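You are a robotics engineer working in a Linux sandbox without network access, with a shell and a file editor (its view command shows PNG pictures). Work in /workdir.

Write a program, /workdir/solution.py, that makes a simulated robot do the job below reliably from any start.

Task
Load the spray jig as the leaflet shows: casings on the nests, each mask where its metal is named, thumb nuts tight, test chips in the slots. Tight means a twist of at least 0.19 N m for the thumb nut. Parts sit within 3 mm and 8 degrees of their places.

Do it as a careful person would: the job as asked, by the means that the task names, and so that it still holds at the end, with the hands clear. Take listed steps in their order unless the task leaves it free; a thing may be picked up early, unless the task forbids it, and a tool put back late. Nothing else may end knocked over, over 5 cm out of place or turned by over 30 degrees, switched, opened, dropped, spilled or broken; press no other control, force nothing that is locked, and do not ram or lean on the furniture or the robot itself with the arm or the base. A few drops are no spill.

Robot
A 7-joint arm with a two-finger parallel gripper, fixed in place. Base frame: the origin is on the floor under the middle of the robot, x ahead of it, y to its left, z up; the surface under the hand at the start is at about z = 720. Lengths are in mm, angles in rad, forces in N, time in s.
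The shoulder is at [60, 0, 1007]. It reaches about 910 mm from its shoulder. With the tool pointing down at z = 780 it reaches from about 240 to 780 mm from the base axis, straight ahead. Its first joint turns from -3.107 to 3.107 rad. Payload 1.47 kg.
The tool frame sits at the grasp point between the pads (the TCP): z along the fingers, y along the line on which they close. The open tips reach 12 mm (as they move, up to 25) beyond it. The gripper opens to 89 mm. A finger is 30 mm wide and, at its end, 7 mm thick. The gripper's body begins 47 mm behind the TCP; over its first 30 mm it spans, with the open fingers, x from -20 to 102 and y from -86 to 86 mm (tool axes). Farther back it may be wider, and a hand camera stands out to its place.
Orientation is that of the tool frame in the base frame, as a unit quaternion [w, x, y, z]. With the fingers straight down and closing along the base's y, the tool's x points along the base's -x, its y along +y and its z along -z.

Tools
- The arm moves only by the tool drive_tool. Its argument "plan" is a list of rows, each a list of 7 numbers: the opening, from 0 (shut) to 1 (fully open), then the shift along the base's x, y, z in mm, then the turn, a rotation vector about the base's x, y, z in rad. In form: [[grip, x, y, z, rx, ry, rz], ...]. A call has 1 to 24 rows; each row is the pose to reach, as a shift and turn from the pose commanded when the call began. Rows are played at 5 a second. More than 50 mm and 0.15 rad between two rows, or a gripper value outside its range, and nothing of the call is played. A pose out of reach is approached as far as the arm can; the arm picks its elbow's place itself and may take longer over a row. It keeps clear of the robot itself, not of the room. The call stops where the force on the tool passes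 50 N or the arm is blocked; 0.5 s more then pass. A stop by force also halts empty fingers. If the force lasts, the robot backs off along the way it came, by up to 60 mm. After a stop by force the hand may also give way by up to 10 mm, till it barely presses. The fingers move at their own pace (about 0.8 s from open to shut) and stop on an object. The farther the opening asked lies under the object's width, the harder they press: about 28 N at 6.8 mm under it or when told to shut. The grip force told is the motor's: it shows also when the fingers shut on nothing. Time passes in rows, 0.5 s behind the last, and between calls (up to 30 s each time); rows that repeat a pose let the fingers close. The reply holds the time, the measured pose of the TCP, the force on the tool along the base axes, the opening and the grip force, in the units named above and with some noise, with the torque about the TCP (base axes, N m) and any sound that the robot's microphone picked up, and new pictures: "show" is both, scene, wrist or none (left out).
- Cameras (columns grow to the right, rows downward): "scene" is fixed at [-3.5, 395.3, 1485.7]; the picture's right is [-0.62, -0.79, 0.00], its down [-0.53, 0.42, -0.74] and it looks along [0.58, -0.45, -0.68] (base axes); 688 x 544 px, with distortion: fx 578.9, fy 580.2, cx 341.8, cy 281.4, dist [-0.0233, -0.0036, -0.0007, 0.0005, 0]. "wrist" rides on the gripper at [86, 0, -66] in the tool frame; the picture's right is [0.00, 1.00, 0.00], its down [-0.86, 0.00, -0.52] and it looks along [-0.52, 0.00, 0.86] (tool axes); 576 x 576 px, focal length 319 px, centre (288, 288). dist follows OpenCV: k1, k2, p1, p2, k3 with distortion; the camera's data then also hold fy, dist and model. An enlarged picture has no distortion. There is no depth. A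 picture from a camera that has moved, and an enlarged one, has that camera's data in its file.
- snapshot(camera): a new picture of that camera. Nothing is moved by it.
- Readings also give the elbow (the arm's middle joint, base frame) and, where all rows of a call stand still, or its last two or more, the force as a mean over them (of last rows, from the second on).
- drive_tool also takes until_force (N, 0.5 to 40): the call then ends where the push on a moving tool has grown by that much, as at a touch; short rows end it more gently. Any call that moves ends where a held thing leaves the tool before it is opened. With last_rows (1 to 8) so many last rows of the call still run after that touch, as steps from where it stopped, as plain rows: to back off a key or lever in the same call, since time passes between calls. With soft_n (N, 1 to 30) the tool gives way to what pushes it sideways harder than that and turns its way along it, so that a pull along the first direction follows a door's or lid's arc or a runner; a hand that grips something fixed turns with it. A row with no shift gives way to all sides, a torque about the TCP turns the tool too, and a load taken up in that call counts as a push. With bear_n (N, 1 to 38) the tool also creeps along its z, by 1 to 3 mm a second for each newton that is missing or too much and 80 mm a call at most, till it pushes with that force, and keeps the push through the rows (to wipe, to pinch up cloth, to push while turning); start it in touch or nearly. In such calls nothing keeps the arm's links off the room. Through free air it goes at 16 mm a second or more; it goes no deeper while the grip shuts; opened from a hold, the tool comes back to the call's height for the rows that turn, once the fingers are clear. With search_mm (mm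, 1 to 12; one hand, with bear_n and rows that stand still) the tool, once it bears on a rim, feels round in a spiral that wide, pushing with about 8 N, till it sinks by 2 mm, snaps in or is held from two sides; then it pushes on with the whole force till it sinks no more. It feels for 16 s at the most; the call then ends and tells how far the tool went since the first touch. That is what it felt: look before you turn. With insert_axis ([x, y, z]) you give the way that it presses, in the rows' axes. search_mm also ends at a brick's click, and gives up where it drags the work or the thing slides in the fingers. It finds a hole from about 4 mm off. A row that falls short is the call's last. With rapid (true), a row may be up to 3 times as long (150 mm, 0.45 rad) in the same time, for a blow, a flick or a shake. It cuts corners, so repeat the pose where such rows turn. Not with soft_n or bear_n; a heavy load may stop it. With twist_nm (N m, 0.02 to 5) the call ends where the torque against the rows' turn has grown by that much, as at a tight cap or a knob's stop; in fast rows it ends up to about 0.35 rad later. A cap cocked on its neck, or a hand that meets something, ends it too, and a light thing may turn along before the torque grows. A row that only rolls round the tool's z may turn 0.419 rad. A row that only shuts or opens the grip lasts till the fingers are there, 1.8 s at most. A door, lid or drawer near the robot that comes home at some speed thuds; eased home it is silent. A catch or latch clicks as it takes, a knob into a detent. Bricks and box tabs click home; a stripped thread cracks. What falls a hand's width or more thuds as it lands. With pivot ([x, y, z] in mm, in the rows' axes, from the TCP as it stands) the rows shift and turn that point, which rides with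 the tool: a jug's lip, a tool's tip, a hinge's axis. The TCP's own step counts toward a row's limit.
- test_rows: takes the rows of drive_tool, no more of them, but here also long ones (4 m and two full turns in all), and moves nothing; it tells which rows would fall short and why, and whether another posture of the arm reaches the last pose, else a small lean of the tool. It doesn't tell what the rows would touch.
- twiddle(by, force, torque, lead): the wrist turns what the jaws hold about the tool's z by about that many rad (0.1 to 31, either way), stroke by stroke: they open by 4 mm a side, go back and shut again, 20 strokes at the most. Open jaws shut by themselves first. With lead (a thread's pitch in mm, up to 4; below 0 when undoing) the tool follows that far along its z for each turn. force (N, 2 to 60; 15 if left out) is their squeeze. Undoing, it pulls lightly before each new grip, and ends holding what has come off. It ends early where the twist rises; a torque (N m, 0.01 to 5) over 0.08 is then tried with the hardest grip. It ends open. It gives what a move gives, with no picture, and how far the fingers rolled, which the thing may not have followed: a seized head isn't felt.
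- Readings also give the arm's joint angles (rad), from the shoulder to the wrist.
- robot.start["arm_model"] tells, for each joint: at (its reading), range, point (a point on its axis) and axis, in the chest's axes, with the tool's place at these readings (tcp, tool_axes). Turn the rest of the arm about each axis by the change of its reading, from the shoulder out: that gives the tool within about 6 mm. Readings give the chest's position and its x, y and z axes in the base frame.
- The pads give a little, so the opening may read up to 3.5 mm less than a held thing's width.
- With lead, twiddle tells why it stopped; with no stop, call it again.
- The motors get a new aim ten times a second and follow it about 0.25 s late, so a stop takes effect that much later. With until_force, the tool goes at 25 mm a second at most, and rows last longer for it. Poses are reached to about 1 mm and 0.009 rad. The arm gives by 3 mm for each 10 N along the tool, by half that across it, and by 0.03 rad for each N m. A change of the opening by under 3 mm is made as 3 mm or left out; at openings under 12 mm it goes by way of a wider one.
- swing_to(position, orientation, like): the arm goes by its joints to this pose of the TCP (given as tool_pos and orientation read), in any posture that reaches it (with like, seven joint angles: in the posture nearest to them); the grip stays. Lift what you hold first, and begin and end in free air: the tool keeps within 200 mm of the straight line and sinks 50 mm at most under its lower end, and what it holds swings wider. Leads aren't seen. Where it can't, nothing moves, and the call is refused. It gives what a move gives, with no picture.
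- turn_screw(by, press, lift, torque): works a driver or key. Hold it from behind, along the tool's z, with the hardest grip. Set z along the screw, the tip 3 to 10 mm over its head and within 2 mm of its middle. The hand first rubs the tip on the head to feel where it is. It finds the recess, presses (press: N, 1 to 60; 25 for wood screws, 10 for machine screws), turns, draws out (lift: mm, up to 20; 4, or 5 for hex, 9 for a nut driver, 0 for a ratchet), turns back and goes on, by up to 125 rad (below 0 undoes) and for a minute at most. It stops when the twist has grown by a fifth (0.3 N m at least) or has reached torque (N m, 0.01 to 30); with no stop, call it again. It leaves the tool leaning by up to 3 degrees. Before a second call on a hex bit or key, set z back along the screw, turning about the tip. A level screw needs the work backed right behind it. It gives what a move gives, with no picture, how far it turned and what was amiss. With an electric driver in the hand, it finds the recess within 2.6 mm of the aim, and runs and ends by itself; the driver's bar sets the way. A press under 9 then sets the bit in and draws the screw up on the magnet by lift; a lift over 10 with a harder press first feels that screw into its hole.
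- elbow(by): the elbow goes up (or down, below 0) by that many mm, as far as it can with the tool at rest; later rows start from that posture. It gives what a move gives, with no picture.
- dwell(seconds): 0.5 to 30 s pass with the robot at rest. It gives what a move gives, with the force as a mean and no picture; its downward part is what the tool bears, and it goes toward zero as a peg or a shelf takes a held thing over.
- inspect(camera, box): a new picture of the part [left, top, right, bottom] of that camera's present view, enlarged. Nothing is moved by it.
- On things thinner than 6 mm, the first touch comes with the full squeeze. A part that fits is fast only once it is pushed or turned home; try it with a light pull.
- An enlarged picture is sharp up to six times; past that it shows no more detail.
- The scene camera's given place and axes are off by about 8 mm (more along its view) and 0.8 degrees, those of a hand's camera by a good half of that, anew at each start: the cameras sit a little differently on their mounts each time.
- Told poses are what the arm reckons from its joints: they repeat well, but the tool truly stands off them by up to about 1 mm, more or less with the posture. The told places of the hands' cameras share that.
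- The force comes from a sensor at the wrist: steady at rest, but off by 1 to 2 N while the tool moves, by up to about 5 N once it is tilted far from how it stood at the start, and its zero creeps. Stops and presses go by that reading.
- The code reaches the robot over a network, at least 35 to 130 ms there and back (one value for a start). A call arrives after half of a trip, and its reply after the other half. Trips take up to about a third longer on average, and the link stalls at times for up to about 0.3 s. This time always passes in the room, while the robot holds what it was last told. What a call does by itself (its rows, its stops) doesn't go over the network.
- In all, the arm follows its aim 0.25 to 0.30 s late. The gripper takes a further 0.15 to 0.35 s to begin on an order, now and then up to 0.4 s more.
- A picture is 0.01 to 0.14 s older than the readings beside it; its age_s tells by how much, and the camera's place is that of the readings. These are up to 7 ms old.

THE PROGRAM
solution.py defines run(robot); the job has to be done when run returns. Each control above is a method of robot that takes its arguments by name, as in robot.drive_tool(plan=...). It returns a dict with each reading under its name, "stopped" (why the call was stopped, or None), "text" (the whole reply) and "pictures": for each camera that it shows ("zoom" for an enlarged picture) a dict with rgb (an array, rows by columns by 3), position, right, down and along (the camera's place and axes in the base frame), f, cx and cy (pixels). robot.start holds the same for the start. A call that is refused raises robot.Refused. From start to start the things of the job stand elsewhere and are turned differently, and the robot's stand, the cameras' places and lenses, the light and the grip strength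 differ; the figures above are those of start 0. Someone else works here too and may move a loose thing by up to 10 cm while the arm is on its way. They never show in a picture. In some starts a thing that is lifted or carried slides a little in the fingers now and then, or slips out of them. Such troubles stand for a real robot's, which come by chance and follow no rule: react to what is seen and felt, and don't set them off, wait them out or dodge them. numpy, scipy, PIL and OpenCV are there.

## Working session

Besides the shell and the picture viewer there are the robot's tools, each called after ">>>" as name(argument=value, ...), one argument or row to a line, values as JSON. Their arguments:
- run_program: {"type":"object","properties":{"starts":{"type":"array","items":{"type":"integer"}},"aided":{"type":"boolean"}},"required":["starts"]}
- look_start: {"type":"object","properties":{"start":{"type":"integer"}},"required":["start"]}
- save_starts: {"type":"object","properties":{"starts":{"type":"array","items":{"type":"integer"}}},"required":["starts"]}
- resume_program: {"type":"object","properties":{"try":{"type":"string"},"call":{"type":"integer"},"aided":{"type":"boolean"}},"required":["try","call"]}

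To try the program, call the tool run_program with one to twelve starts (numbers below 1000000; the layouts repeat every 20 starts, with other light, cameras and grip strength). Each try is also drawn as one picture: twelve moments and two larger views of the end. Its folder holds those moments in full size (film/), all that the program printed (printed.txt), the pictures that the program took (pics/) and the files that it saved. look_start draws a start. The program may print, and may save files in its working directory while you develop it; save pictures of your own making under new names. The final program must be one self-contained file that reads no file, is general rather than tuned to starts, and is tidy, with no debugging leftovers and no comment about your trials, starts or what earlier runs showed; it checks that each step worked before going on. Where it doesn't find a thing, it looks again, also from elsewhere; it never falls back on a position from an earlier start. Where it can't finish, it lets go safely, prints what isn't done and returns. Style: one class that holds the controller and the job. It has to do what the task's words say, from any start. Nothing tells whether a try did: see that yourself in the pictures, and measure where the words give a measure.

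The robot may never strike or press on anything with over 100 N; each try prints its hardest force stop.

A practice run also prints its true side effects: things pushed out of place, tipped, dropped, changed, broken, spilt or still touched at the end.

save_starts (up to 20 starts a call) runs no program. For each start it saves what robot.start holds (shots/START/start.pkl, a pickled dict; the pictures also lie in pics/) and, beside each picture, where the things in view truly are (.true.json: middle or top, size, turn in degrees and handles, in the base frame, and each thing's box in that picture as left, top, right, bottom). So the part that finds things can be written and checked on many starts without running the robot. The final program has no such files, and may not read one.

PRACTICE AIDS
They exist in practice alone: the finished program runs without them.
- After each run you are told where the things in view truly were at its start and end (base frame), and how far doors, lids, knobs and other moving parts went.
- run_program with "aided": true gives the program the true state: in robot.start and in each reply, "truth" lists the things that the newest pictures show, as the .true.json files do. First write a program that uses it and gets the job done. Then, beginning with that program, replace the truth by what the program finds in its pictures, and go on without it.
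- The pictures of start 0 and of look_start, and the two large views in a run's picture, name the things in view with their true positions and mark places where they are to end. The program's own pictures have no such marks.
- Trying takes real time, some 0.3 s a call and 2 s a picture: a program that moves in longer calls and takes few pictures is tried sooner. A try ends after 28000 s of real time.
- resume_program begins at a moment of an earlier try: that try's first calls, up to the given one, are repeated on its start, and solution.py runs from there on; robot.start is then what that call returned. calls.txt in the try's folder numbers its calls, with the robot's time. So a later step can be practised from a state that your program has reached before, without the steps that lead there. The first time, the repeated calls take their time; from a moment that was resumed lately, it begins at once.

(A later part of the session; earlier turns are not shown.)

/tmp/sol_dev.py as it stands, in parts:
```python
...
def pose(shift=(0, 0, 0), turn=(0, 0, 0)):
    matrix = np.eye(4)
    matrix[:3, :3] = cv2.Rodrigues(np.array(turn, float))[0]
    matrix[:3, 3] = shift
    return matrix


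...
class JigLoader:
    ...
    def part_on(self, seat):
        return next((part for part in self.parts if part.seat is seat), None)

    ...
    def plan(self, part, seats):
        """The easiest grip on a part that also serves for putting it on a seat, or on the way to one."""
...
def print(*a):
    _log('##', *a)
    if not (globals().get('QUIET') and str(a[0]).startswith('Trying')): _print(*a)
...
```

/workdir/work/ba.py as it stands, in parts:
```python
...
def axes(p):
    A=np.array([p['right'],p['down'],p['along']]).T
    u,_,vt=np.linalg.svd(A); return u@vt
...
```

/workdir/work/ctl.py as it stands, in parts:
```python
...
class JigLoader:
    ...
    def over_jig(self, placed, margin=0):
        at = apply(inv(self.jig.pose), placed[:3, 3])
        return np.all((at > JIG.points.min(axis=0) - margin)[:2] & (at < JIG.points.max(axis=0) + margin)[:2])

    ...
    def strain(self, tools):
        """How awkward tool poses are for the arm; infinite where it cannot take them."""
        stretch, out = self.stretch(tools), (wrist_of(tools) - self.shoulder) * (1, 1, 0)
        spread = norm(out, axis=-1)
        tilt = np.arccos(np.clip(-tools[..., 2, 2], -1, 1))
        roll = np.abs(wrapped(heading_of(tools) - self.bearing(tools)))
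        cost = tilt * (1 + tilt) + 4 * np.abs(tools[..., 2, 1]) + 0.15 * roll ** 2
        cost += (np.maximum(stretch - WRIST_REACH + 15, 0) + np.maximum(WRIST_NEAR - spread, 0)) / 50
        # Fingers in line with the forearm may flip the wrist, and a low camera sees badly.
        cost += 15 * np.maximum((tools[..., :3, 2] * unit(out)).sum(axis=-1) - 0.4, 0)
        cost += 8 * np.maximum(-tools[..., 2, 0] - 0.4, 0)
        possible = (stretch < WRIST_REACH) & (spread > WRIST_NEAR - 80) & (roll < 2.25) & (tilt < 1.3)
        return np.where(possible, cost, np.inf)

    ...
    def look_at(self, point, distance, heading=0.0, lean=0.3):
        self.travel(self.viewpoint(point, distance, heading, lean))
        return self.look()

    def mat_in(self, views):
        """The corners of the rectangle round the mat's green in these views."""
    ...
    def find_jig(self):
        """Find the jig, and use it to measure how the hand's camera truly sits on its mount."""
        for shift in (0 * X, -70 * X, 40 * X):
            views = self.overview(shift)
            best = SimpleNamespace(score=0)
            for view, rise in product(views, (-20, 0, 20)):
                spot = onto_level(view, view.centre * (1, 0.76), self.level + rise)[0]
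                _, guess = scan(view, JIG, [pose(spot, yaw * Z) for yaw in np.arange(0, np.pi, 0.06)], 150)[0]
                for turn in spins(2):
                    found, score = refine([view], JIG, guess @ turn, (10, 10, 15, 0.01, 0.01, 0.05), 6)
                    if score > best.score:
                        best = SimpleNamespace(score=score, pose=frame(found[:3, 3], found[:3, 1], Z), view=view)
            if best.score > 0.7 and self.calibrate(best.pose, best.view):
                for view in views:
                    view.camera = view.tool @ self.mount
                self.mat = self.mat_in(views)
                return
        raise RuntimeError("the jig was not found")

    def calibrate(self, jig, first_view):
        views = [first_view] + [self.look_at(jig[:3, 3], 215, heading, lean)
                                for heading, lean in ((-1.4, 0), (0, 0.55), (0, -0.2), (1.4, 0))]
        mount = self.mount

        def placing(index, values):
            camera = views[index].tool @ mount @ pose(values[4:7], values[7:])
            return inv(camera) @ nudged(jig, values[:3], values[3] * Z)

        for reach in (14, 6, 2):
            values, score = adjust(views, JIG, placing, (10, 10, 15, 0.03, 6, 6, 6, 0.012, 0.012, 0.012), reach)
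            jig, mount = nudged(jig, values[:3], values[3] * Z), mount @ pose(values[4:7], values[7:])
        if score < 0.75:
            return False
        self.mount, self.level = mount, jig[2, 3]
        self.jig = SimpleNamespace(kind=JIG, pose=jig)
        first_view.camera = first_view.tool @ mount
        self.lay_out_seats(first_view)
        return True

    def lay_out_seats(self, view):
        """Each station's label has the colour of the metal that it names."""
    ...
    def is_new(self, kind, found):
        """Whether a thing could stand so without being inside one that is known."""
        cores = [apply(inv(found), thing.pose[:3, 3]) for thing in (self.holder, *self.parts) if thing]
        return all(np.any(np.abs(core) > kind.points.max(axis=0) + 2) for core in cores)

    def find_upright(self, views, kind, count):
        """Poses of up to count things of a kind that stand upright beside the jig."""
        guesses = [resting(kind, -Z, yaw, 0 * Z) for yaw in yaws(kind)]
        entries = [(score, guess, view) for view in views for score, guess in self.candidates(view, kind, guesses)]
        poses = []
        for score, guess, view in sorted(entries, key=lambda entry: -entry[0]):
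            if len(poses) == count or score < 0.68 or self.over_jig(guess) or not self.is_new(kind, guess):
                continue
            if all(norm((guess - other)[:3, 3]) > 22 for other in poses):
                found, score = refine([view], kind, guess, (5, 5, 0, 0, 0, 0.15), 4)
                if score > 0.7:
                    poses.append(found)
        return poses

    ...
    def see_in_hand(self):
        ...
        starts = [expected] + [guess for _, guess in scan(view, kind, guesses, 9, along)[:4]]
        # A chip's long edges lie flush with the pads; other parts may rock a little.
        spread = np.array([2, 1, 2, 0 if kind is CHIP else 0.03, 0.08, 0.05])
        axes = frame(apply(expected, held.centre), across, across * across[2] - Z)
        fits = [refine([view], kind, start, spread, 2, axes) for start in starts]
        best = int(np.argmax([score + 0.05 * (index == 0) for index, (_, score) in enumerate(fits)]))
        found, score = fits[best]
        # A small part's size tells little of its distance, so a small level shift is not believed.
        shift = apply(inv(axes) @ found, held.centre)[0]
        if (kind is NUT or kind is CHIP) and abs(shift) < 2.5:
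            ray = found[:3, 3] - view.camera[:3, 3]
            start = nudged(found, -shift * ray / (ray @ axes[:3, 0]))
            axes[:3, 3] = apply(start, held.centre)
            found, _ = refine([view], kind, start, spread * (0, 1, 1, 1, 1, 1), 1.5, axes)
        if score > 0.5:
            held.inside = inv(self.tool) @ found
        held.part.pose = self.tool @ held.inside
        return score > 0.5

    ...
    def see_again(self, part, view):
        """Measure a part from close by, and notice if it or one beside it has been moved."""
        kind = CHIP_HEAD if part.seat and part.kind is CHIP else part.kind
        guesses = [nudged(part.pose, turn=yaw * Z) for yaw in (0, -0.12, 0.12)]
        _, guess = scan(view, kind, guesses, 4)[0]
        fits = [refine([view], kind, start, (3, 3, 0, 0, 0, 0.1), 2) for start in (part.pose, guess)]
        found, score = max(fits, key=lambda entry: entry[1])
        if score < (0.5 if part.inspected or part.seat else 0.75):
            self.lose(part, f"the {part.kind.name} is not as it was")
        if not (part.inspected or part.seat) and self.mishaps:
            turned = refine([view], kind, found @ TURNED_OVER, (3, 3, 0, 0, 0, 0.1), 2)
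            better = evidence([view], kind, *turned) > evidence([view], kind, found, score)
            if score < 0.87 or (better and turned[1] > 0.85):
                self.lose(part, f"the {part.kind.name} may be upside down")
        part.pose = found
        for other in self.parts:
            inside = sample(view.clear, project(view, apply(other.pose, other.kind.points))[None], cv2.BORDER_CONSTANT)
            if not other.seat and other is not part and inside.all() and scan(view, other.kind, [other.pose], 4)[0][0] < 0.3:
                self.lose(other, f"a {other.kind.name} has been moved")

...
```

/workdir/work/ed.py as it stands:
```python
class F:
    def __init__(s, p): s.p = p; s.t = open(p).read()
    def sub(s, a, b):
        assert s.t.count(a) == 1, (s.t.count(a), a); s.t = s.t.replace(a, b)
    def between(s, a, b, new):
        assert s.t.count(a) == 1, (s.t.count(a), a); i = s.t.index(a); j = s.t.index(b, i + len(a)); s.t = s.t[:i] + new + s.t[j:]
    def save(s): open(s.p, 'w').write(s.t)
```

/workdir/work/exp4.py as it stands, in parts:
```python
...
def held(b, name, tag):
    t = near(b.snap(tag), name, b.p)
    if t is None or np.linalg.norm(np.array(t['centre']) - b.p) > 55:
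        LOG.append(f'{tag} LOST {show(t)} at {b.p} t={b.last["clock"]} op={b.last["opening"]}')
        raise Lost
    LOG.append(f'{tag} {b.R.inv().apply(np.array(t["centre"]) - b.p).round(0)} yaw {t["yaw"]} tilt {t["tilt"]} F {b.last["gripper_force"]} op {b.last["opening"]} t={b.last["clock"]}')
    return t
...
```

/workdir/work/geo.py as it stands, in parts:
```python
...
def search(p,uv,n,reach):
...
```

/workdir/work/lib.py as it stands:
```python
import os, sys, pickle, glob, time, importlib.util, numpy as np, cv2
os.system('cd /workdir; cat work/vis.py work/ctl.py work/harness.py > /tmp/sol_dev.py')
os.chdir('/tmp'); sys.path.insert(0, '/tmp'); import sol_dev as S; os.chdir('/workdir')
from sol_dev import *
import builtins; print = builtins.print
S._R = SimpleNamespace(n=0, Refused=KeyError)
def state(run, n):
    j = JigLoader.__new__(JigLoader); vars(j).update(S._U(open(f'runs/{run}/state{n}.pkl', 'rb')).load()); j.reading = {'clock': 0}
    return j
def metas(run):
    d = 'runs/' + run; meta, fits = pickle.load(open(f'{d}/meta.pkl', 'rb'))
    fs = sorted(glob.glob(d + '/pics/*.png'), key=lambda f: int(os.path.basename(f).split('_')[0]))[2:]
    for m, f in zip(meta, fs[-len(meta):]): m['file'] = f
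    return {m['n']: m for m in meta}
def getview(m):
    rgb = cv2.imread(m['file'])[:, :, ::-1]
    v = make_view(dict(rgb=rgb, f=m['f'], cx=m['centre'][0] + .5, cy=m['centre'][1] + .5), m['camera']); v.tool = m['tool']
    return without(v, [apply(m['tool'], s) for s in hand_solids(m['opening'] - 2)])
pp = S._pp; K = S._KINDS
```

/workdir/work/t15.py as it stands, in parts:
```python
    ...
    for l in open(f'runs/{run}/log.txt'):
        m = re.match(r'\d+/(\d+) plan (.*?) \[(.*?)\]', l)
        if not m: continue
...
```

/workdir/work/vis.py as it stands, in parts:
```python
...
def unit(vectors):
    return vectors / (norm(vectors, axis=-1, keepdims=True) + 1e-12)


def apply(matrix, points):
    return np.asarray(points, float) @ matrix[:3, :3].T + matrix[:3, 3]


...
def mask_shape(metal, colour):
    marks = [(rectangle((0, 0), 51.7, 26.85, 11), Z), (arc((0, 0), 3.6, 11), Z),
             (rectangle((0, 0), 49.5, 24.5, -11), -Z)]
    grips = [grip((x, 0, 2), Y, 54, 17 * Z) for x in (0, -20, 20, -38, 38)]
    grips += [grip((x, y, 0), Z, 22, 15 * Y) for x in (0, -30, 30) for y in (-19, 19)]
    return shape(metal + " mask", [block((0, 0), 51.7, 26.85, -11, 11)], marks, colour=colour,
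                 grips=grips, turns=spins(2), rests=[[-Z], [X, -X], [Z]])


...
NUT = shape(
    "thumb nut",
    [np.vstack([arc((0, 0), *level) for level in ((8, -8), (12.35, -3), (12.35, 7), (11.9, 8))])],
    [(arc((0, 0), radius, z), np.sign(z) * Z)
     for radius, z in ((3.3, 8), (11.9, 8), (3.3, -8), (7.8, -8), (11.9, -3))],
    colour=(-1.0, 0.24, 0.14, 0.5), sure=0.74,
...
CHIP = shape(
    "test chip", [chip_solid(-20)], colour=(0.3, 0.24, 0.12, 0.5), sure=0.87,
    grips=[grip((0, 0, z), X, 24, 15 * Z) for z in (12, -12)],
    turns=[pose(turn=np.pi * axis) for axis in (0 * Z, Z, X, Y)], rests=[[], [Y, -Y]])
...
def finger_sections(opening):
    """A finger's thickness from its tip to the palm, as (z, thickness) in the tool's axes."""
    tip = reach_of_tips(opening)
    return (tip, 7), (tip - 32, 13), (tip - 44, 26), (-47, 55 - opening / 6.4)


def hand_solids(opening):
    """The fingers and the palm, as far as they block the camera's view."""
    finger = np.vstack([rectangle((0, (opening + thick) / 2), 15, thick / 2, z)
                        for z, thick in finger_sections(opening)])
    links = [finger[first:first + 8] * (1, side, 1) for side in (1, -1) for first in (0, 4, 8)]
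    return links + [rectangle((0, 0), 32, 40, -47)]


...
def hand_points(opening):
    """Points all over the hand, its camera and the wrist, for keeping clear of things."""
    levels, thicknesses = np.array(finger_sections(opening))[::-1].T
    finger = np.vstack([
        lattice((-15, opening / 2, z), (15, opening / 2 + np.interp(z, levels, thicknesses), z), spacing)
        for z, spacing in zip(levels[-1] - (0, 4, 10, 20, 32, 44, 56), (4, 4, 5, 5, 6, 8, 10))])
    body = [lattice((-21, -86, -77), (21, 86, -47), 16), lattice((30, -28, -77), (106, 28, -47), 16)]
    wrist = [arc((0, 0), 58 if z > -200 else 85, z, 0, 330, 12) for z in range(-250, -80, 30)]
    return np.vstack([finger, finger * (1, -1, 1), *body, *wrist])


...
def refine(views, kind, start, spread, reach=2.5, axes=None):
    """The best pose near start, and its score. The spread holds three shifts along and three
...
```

View /workdir/work/v.png

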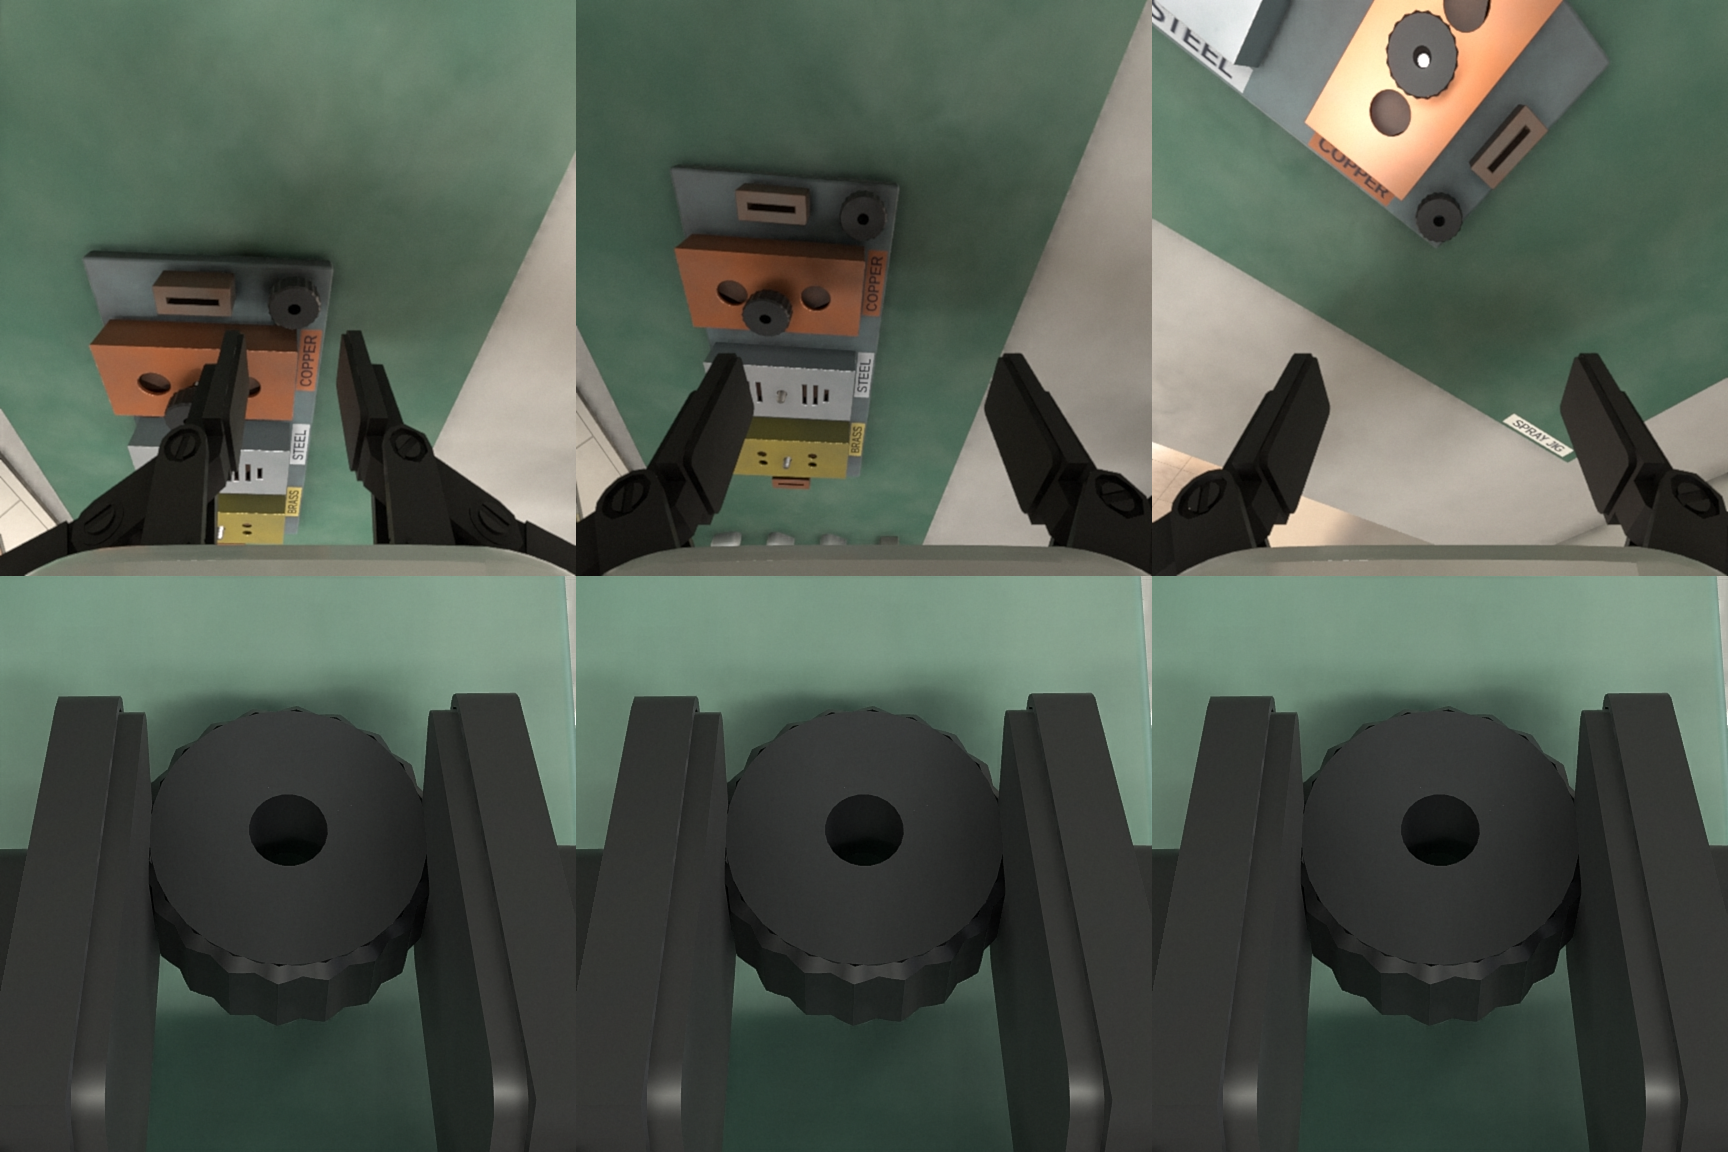

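```bash
cd /workdir; sed -n '396,403p' runs/035_start123/calls.txt; cat > solution.py <<'E'
import numpy as np, cv2
def run(robot):
    r = robot.start; print(r['tool_pos'], r['orientation'], r['opening'])
    g = r['opening'] / 89
    r = robot.drive_tool(plan=[[g, 0, 0, -0.5 * i, 0, 0, 0] for i in range(1, 6)] + [[g, 0, 0, -2.5, 0, 0, 0]] * 3, show='both')
    print(r['text'])
    p = robot.inspect(camera='wrist', box=[170, 250, 410, 490])
    p = robot.inspect(camera='scene', box=[330, 180, 490, 340])
E
```

```text
396 863.8 s drive_tool
397 864.9 s drive_tool
398 864.9 s snapshot
399 866.0 s drive_tool
400 867.6 s drive_tool
401 869.0 s drive_tool
402 870.4 s drive_tool
403 871.8 s drive_tool
```

>>> resume_program(
  try="035_start123",
  call=401,
)

```text
start 123: the program ran to its end; ended at 871 s after 3 calls; force stops 0; side effects: spray jig is still touched; picture: runs/036_start123/film.png
truly, at the start (base frame, mm): white casing middle [725.0, 290.0, 735.0], turned -82.0 degrees; white casing middle [725.0, 220.0, 735.0], turned -100.0 degrees; white casing middle [655.0, 290.0, 735.0], turned -87.0 degrees; white casing middle [655.0, 220.0, 735.0], turned 82.0 degrees; white casing middle [585.0, 290.0, 735.0], turned 95.0 degrees; white casing middle [585.0, 220.0, 735.0], turned 86.0 degrees; brass spray mask middle [665.0, -402.0, 739.0], turned -88.0 degrees; steel spray mask middle [665.0, -487.0, 739.0], turned -92.0 degrees; copper spray mask middle [665.0, -317.0, 739.0], turned -89.0 degrees; test chip middle [510.0, 280.0, 751.0], turned -90.0 degrees; test chip middle [510.0, 230.0, 751.0], turned -90.0 degrees; thumb nut middle [540.0, -315.0, 736.0], turned -90.0 degrees; thumb nut middle [540.0, -377.0, 736.0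], turned -90.0 degrees; thumb nut middle [540.0, -439.0, 736.0], turned -90.0 degrees; spray jig board middle [625.0, -95.0, 733.0], turned -90.0 degrees; spray jig middle [625.0, -105.0, 747.0], turned -90.0 degrees
truly, at the end (base frame, mm): white casing middle [725.0, 290.0, 735.0], turned -82.0 degrees; white casing middle [725.0, 220.0, 735.0], turned -100.0 degrees; white casing middle [655.0, 290.0, 735.0], turned -87.0 degrees; white casing middle [655.0, 220.0, 735.0], turned 82.0 degrees; white casing middle [585.0, 290.0, 735.0], turned 95.0 degrees; white casing middle [585.0, 220.0, 735.0], turned 86.0 degrees; brass spray mask middle [630.0, -20.0, 749.0], turned -90.0 degrees; steel spray mask middle [631.0, -105.0, 749.0], turned -90.0 degrees; copper spray mask middle [631.0, -190.0, 749.0], turned -90.0 degrees; test chip middle [510.0, 280.0, 751.0], turned -90.0 degrees; test chip middle [510.0, 230.0, 751.0], turned -90.0 degrees; thumb nut middle [630.0, -190.0, 774.0], turned 147.0 degrees; thumb nut middle [582.0, -240.0, 746.0], turned -101.0 degrees; thumb nut middle [540.0, -439.0, 736.0], turned -90.0 degrees; spray jig middle [625.0, -105.0, 747.0], turned -90.0 degrees; spray jig board middle [625.0, -95.0, 733.0], turned -90.0 degrees
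[581.4, -239.2, 769.7] [-0.001, 0.728, -0.686, 0.001] 36.4
clock: 871.2
tool_pos: [581.4, -239.2, 769.5]
orientation: [-0.002, 0.728, -0.686, 0.003]
contact_force: [0.4, -0.2, 3.2]
mean force: [0.42, -0.28, 3.15]
ft_torque: [-0.06, -0.03, 0.01]
opening: 36.4
gripper_force: 0.0
joint angles: [-0.222, 0.618, -0.232, 1.803, 0.202, 0.737, 0.949]
elbow: [263.0, -58.0, 1216.0]
joints allow a turn about the tool's z of: [2.618, -4.712]
chest position: [-0.2, -0.0, 1007.2]
chest axes: [[1.0, 0.0, 0.0001], [0.0, 1.0, 0.0], [-0.0001, 0.0, 1.0]]
```

```bash
cd /workdir; ls runs/036_start123/pics | tail -8; python3 - <<'E'
import cv2, glob, numpy as np
fs = sorted(glob.glob('runs/036_start123/pics/*.png'))[-4:]
print(fs)
cv2.imwrite('work/v.png', np.hstack([cv2.resize(cv2.imread(f), (800, 800)) for f in fs[-2:]]))
E
```

```text
445_scene.json
445_scene.png
445_wrist.json
445_wrist.png
446_zoom.json
446_zoom.png
447_zoom.json
447_zoom.png
['runs/036_start123/pics/445_scene.png', 'runs/036_start123/pics/445_wrist.png', 'runs/036_start123/pics/446_zoom.png', 'runs/036_start123/pics/447_zoom.png']
```

View /workdir/work/v.png

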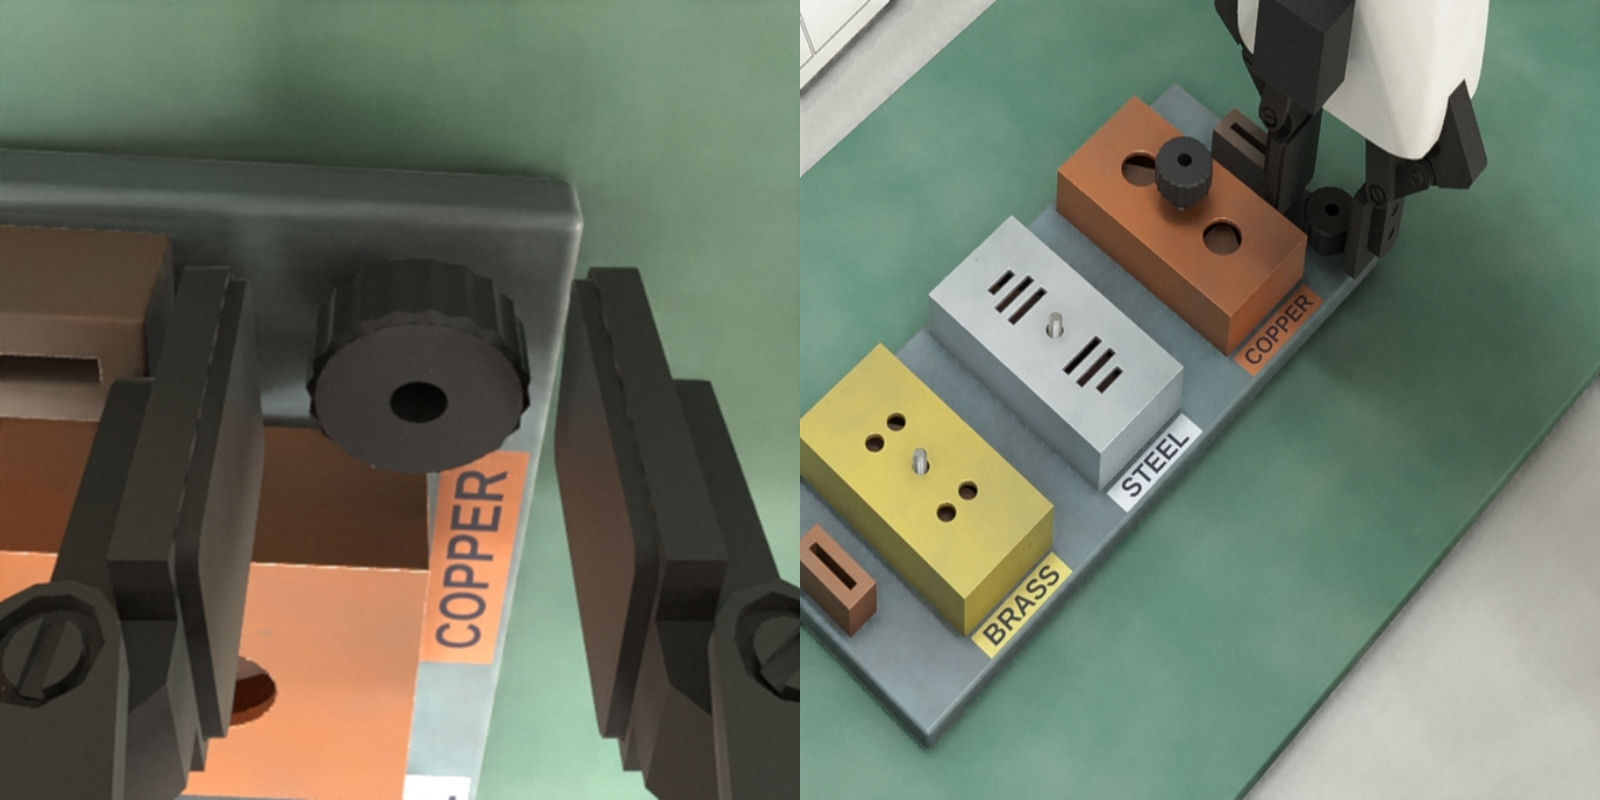

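```bash
cd /workdir; cp work/vis.py work/vis_036.py; cp work/ctl.py work/ctl_036.py; python3 - <<'E'
import sys; sys.path.insert(0, 'work')
from ed import F
v = F('work/vis.py')
v.sub("return (tip, 7), (tip - 32, 13), (tip - 44, 26), (-47, 55 - opening / 6.4)", "return (tip, 7), (tip - 7, 11.5), (tip - 32, 13), (tip - 44, 26), (-47, 55 - opening / 6.4)")
v.sub("for first in (0, 4, 8)]", "for first in (0, 4, 8, 12)]")
v.sub("zip(levels[-1] - (0, 4, 10, 20, 32, 44, 56), (4, 4, 5, 5, 6, 8, 10))", "zip(levels[-1] - (0, 3, 7, 18, 32, 44, 56), (4, 4, 4, 5, 6, 8, 10))")
v.sub("marks, colour=colour,\n                 grips=grips,", "marks, colour=colour,\n                 sure=0.68, grips=grips,")
v.save()
c = F('work/ctl.py')
c.sub("self.calibrate(best.pose, best.view):\n                for view in views:\n                    view.camera = view.tool @ self.mount\n                self.mat = self.mat_in(views)",
      "self.calibrate(best.pose, views):\n                for view in views:\n                    view.camera = view.tool @ self.mount\n                self.mat = self.mat_in(views)\n                self.lay_out_seats(best.view)")
c.sub('''    def calibrate(self, jig, first_view):
        views = [first_view] + [self.look_at(jig[:3, 3], 215, heading, lean)
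                                for heading, lean in ((-1.4, 0), (0, 0.55), (0, -0.2), (1.4, 0))]''',
'''    def calibrate(self, jig, overview):
        views = overview + [self.look_at(jig[:3, 3], 215, heading, lean)
                            for heading, lean in ((-1.4, 0), (0, 0.42), (0, -0.25), (1.4, 0))]''')
c.sub('''        first_view.camera = first_view.tool @ mount
        self.lay_out_seats(first_view)
''', '')
c.sub('''            if len(poses) == count or score < 0.68 or self.over_jig(guess) or not self.is_new(kind, guess):
                continue
            if all(norm((guess - other)[:3, 3]) > 22 for other in poses):
                found, score = refine([view], kind, guess, (5, 5, 0, 0, 0, 0.15), 4)
                if score > 0.7:''', '''            if len(poses) == count or score < needed or self.over_jig(guess) or not self.is_new(kind, guess):
                continue
            if all(norm((guess - other)[:3, 3]) > 22 for other in poses):
                found, score = refine([view], kind, guess, (5, 5, 0, 0, 0, 0.15), 4)
                if score > needed:''')
c.sub("        poses = []\n        for score, guess, view in sorted", "        poses, needed = [], min(kind.sure - 0.06, 0.69)\n        for score, guess, view in sorted")
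c.sub("(0.5 if part.inspected or part.seat else 0.75)", "(0.5 if part.inspected or part.seat else part.kind.sure - 0.06)")
c.sub("if score < 0.87 or (better and turned[1] > 0.85):", "if (kind is NUT and score < 0.87) or (better and turned[1] > 0.85):")
c.sub("(tilt < 1.3)", "(tilt < 1.25)")
c.sub('''        shift = apply(inv(axes) @ found, held.centre)[0]
        if (kind is NUT or kind is CHIP) and abs(shift) < 2.5:
            ray = found[:3, 3] - view.camera[:3, 3]
''', '''        shift, ray = apply(inv(axes) @ found, held.centre)[0], unit((found - view.camera)[:3, 3])
        if (kind is NUT or kind is CHIP) and abs(shift) < 2.5 and abs(ray @ axes[:3, 0]) > 0.45:
''')
c.save()
E
cat work/t17.py; sed -n 1,200p work/h_drop.py
```

```text
from lib import *
import re
for run in sys.argv[1:]:
    for n in [int(l.split()[1]) for l in open(f'runs/{run}/log.txt') if l.startswith('@') and 'transfer' in l]:
        j = state(run, n); j.mishaps = 0
        for part in j.parts:
            if not part.seat and (part.pose[2, 2] < 0.99 or part.pose[2, 3] > j.level + 13):
                def pc(p): raise KeyError
                j.push_clear = pc; t = time.time()
                try:
                    r = j.plan(part, [s for s in j.seats if s.kind is part.kind and not j.part_on(s)])
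                    print(run, n, part.kind.name, pp(part.pose), '->', pp(r.goal.pose), 'c %.1f' % r.cost, r.width, [(round(float(heading_of(T)), 2), round(float(np.arcsin(T[2, 0])), 2)) for T in (part.pose @ inv(r.inside), r.goal.pose @ inv(r.inside))], '%.1fs' % (time.time() - t))
                except KeyError: print(run, n, part.kind.name, pp(part.pose), 'PUSH', '%.1fs' % (time.time() - t))
# forced drops; scenario by start position
_SCN = {271.5: 'casing', 431.0: 'mask', 436.1: 'nut', 460.1: 'chip', 454.8: 'casing', 499.0: 'mask', 396.1: 'nut', 361.6: 'chip', 462.2: 'casing', 424.0: 'mask', 425.8: 'nut', 445.9: 'chip',
        406.9: 'casing', 321.6: 'mask', 442.1: 'nut', 428.4: 'chip', 282.4: 'casing', 443.7: 'mask', 406.8: 'nut', 452.4: 'chip'}
_POS = {271.5: -268, 431.0: -169, 436.1: -296, 460.1: 53, 454.8: -86, 499.0: -190, 396.1: -252, 361.6: 150, 462.2: -25, 424.0: 324, 425.8: -196, 445.9: 124, 406.9: 346, 321.6: 274, 442.1: 175, 428.4: 182, 282.4: -289, 443.7: -132, 406.8: -346, 452.4: 97}
SEED = 1
def HOOK(j):
    global MOST_MISHAPS
    MOST_MISHAPS = globals().get("LIMIT", 13)
    p = j.robot.start['tool_pos']; key = min(_SCN, key=lambda k: abs(k - p[0]) + abs(_POS[k] - p[1])); what = globals().get('WHAT') or _SCN[key]
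    rng = np.random.default_rng(int(abs(p[0] * 10) + abs(p[1] * 1000)) + SEED); _log('SCENARIO', what)
    keep = {'casing': ('casing',), 'mask': ('casing', 'mask'), 'nut': ('mask', 'nut'), 'chip': ('mask', 'chip')}[what]
    left = [globals().get('DROPS') or {'casing': 6, 'mask': 4, 'nut': 4, 'chip': 4}[what]]; lay, put = j.lay_out_seats, j.put; last = [None]
    def lay2(view):
        lay(view)
        for s in j.seats: s.done = not s.kind.name.endswith(keep)
    def put2(seat, turn):
        part = j.held.part
        n_open = len(j.open_seats(what))
        if part.kind.name.endswith(what) and seat.base is j.jig and left[0] and (last[0] != n_open or left[0] >= n_open):
            left[0] -= 1; last[0] = n_open
            spot = j.jig.pose[:3, 3] + (rng.uniform(-90, 70), rng.uniform(-150, 150), 0)
            wild = rng.random() < 0.5
            tool = hand_pose(spot + 150 * Z, heading_of(j.aim) * 0.3 + rng.uniform(-0.5, 0.5), rng.uniform(-0.1, 1.0) if wild else rng.uniform(0, 0.2))
            if not np.isfinite(j.strain(tool)): tool = hand_pose(spot + 150 * Z, 0, 0.3)
            j.move(nudged(j.aim, (800 + 50 - j.aim[2, 3]) * Z), 12); j.move(nudged(tool, (860 - tool[2, 3]) * Z), 28)
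            pts = part.kind.points; cloud = np.vstack([hand_points(j.held.width + 30), apply(j.held.inside, lattice(pts.min(0), pts.max(0), 9))])
            z = j.lowest(j.aim, cloud, j.height_map(45, but=part)) + 10
            j.move(nudged(j.aim, (z - j.aim[2, 3]) * Z), 12)
            way = towards(rng.uniform(0, 6.28)); inside = j.held.inside; w = j.held.width; j.held = None
            part.pose = nudged(j.tool @ inside, 15 * way); j.opening = min(w + 30, 89)
            j.drive([nudged(j.aim, way * s) for s in (5, 15, 30, 40, 40)])
            _log('FORCED', part.kind.name, _pp(part.pose)); j.lose(part, 'forced drop')
        put(seat, turn)
    def screw(part):
        j.let_go(NUT_WIDTH); part.seat.done = True
    j.lay_out_seats, j.put, j.screw_down = lay2, put2, screw
```

```bash
cd /workdir/work; cat > t22.py <<'E'
from lib import *
import re
for run in sys.argv[1:]:
    L = open(f'runs/{run}/log.txt').read().split('\n')
    for i, l in enumerate(L):
        if l.startswith('@') and 'transfer' in l and ' plan ' in L[i + 1]:
            n = int(l.split()[1]); j = state(run, n); j.mishaps = 0
            p = [float(x) for x in re.search(r'\[(.*?)\]', L[i + 1]).group(1).split()]
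            part = min(j.parts, key=lambda q: norm(q.pose[:3, 3] - p[:3]))
            def pc(p): raise KeyError
            j.push_clear = pc; t = time.time(); old = re.sub(' +', ' ', L[i + 1].split(' c ')[1])
            try:
                r = j.plan(part, [s for s in j.seats if s.kind is part.kind and not j.part_on(s)])
                print(run[-3:], n, part.kind.name[:7], pp(part.pose)[2:5], '->', pp(r.goal.pose)[2:5], 'c %.1f' % r.cost, r.width, r.inside[:3, 3].round(1), [round(float(np.arcsin(T[2, 0])), 2) for T in (part.pose @ inv(r.inside), r.goal.pose @ inv(r.inside))], '| old', old[:9], re.search(r'in (\[.*?\])', old).group(1))
            except KeyError: print(run, n, part.kind.name, pp(part.pose), 'PUSH', '%.1fs' % (time.time() - t))
E
(python3 t22.py 027_start16 > /tmp/a.txt &  python3 t22.py 035_start121 > /tmp/b.txt & python3 t22.py 033_start116 > /tmp/c.txt; wait); cat /tmp/a.txt /tmp/b.txt /tmp/c.txt | sed 's/  */ /g'
```

```text
121 31 copper [738.5 0. 0. ] -> [748.6 0. 0. ] c -0.5 54 [ 0. 0. 23.9] [-0.0, -0.0] | old -1.2 54 [ [ 0. 0. 16.9]
121 50 brass m [738.5 0. 0. ] -> [748.5 0. 0. ] c -0.5 54 [-0.3 -0. 21.9] [0.16, 0.16] | old -0.5 54 [ [-0.3 -0. 18.9]
121 74 steel m [738.5 0. 0. ] -> [748.6 0. 0. ] c 0.7 54 [17.6 0. 29.6] [0.4, 0.4] | old 0.7 54 [- [17.6 0. 29.6]
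121 100 thumb n [735.5 0. 0. ] -> [773.5 0. 0. ] c -1.3 26 [ 0. -0. 20.8] [-0.0, -0.0] | old -1.3 26 [ [ 0. -0. 20.8]
121 131 thumb n [ 735.5 -180. 0. ] -> [741.3 112.1 42.8] c 5.2 26 [-10.4 0. 21.7] [0.96, -0.33] | old 5.0 26 [0 [-10.4 -0. 21.7]
121 163 thumb n [739.8 123.2 90. ] -> [738.2 -0. 25.8] c 3.4 26 [-1.5 0. 23.1] [0.72, -0.4] | old 3.5 26 [0 [-1.5 0. 23.1]
121 193 thumb n [735.5 0. -0. ] -> [773.5 0. 0. ] c -1.3 26 [ 0. -0. 21.8] [-0.0, -0.0] | old -1.3 26 [ [ 0. -0. 21.8]
121 224 thumb n [735.5 180. -0. ] -> [741.3 112.1 -42.8] c 5.1 26 [-10.4 0. 21.7] [0.96, -0.33] | old 5.1 26 [0 [-10.4 0. 21.7]
121 257 thumb n [ 739.8 -180. 90. ] -> [738.2 -0. 25.8] c 3.7 26 [-4.8 -0. 23.6] [-0.4, 0.72] | old 3.7 26 [0 [-4.8 -0. 23.6]
121 290 thumb n [735.5 -0. -0. ] -> [773.2 0. 0. ] c -1.3 26 [ 0. -0. 21.8] [-0.0, -0.0] | old -1.3 26 [ [ 0. -0. 21.8]
121 318 thumb n [735.5 0. 0. ] -> [773.4 0. 0. ] c -1.2 26 [ 0. -0. 20.8] [-0.0, -0.0] | old -1.2 26 [ [ 0. 0. 20.8]
121 339 thumb n [745.6 180. 0. ] -> [741.3 112.1 -42.8] c 5.5 26 [-10.1 0. 23.1] [1.2, -0.09] | old 5.3 26 [0 [-10.4 0. 21.7]
121 369 thumb n [ 739.8 -180. 90. ] -> [738.2 0. 25.8] c 4.1 26 [-1.5 0. 23.1] [0.72, -0.4] | old 4.2 26 [0 [-1.5 0. 23.1]
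121 397 thumb n [735.5 0. 0. ] -> [773.4 0. 0. ] c -1.2 26 [ 0. -0. 21.8] [-0.0, -0.0] | old -1.2 26 [ [ 0. -0. 21.8]
121 428 thumb n [735.5 0. 0. ] -> [773.6 0. 0. ] c -1.2 26 [ 0. -0. 20.8] [-0.0, -0.0] | old -1.2 26 [ [ 0. -0. 20.8]
121 454 thumb n [ 735.5 -180. -0. ] -> [741.3 180. 74. ] c 5.0 26 [-10.4 -0. 21.7] [0.96, -0.33] | old 5.0 26 [0 [-6. 0. 18.8]
121 488 thumb n [739.8 -0. 90. ] -> [738.2 -0. 25.8] c 3.5 26 [-4.8 0. 23.6] [-0.4, 0.72] | old 3.6 26 [0 [-4.9 0. 23.4]
121 520 thumb n [735.5 0. -0. ] -> [773.3 0. 0. ] c -1.2 26 [-0. 0. 21.8] [-0.0, 0.0] | old -1.2 26 [ [-0. 0. 21.8]Traceback (most recent call last):
  File "/workdir/work/t22.py", line 1, in <module>
    from lib import *
  File "/workdir/work/lib.py", line 6, in <module>
    S._R = SimpleNamespace(n=0, Refused=KeyError)
           ^^^^^^^^^^^^^^^
NameError: name 'SimpleNamespace' is not defined
Traceback (most recent call last):
  File "/workdir/work/t22.py", line 11, in <module>
    j.push_clear = pc; t = time.time(); old = re.sub(' +', ' ', L[i + 1].split(' c ')[1])
                                                                ~~~~~~~~~~~~~~~~~~~~~^^^
IndexError: list index out of range
/tmp/sol_dev.py:1582: UserWarning: Gimbal lock detected. Setting third angle to zero since it is not possible to uniquely determine all angles.
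  msg = after(self, a, r, _FITS[n:], before)
<sys>:0: UserWarning: Gimbal lock detected. Setting third angle to zero since it is not possible to uniquely determine all angles.
```

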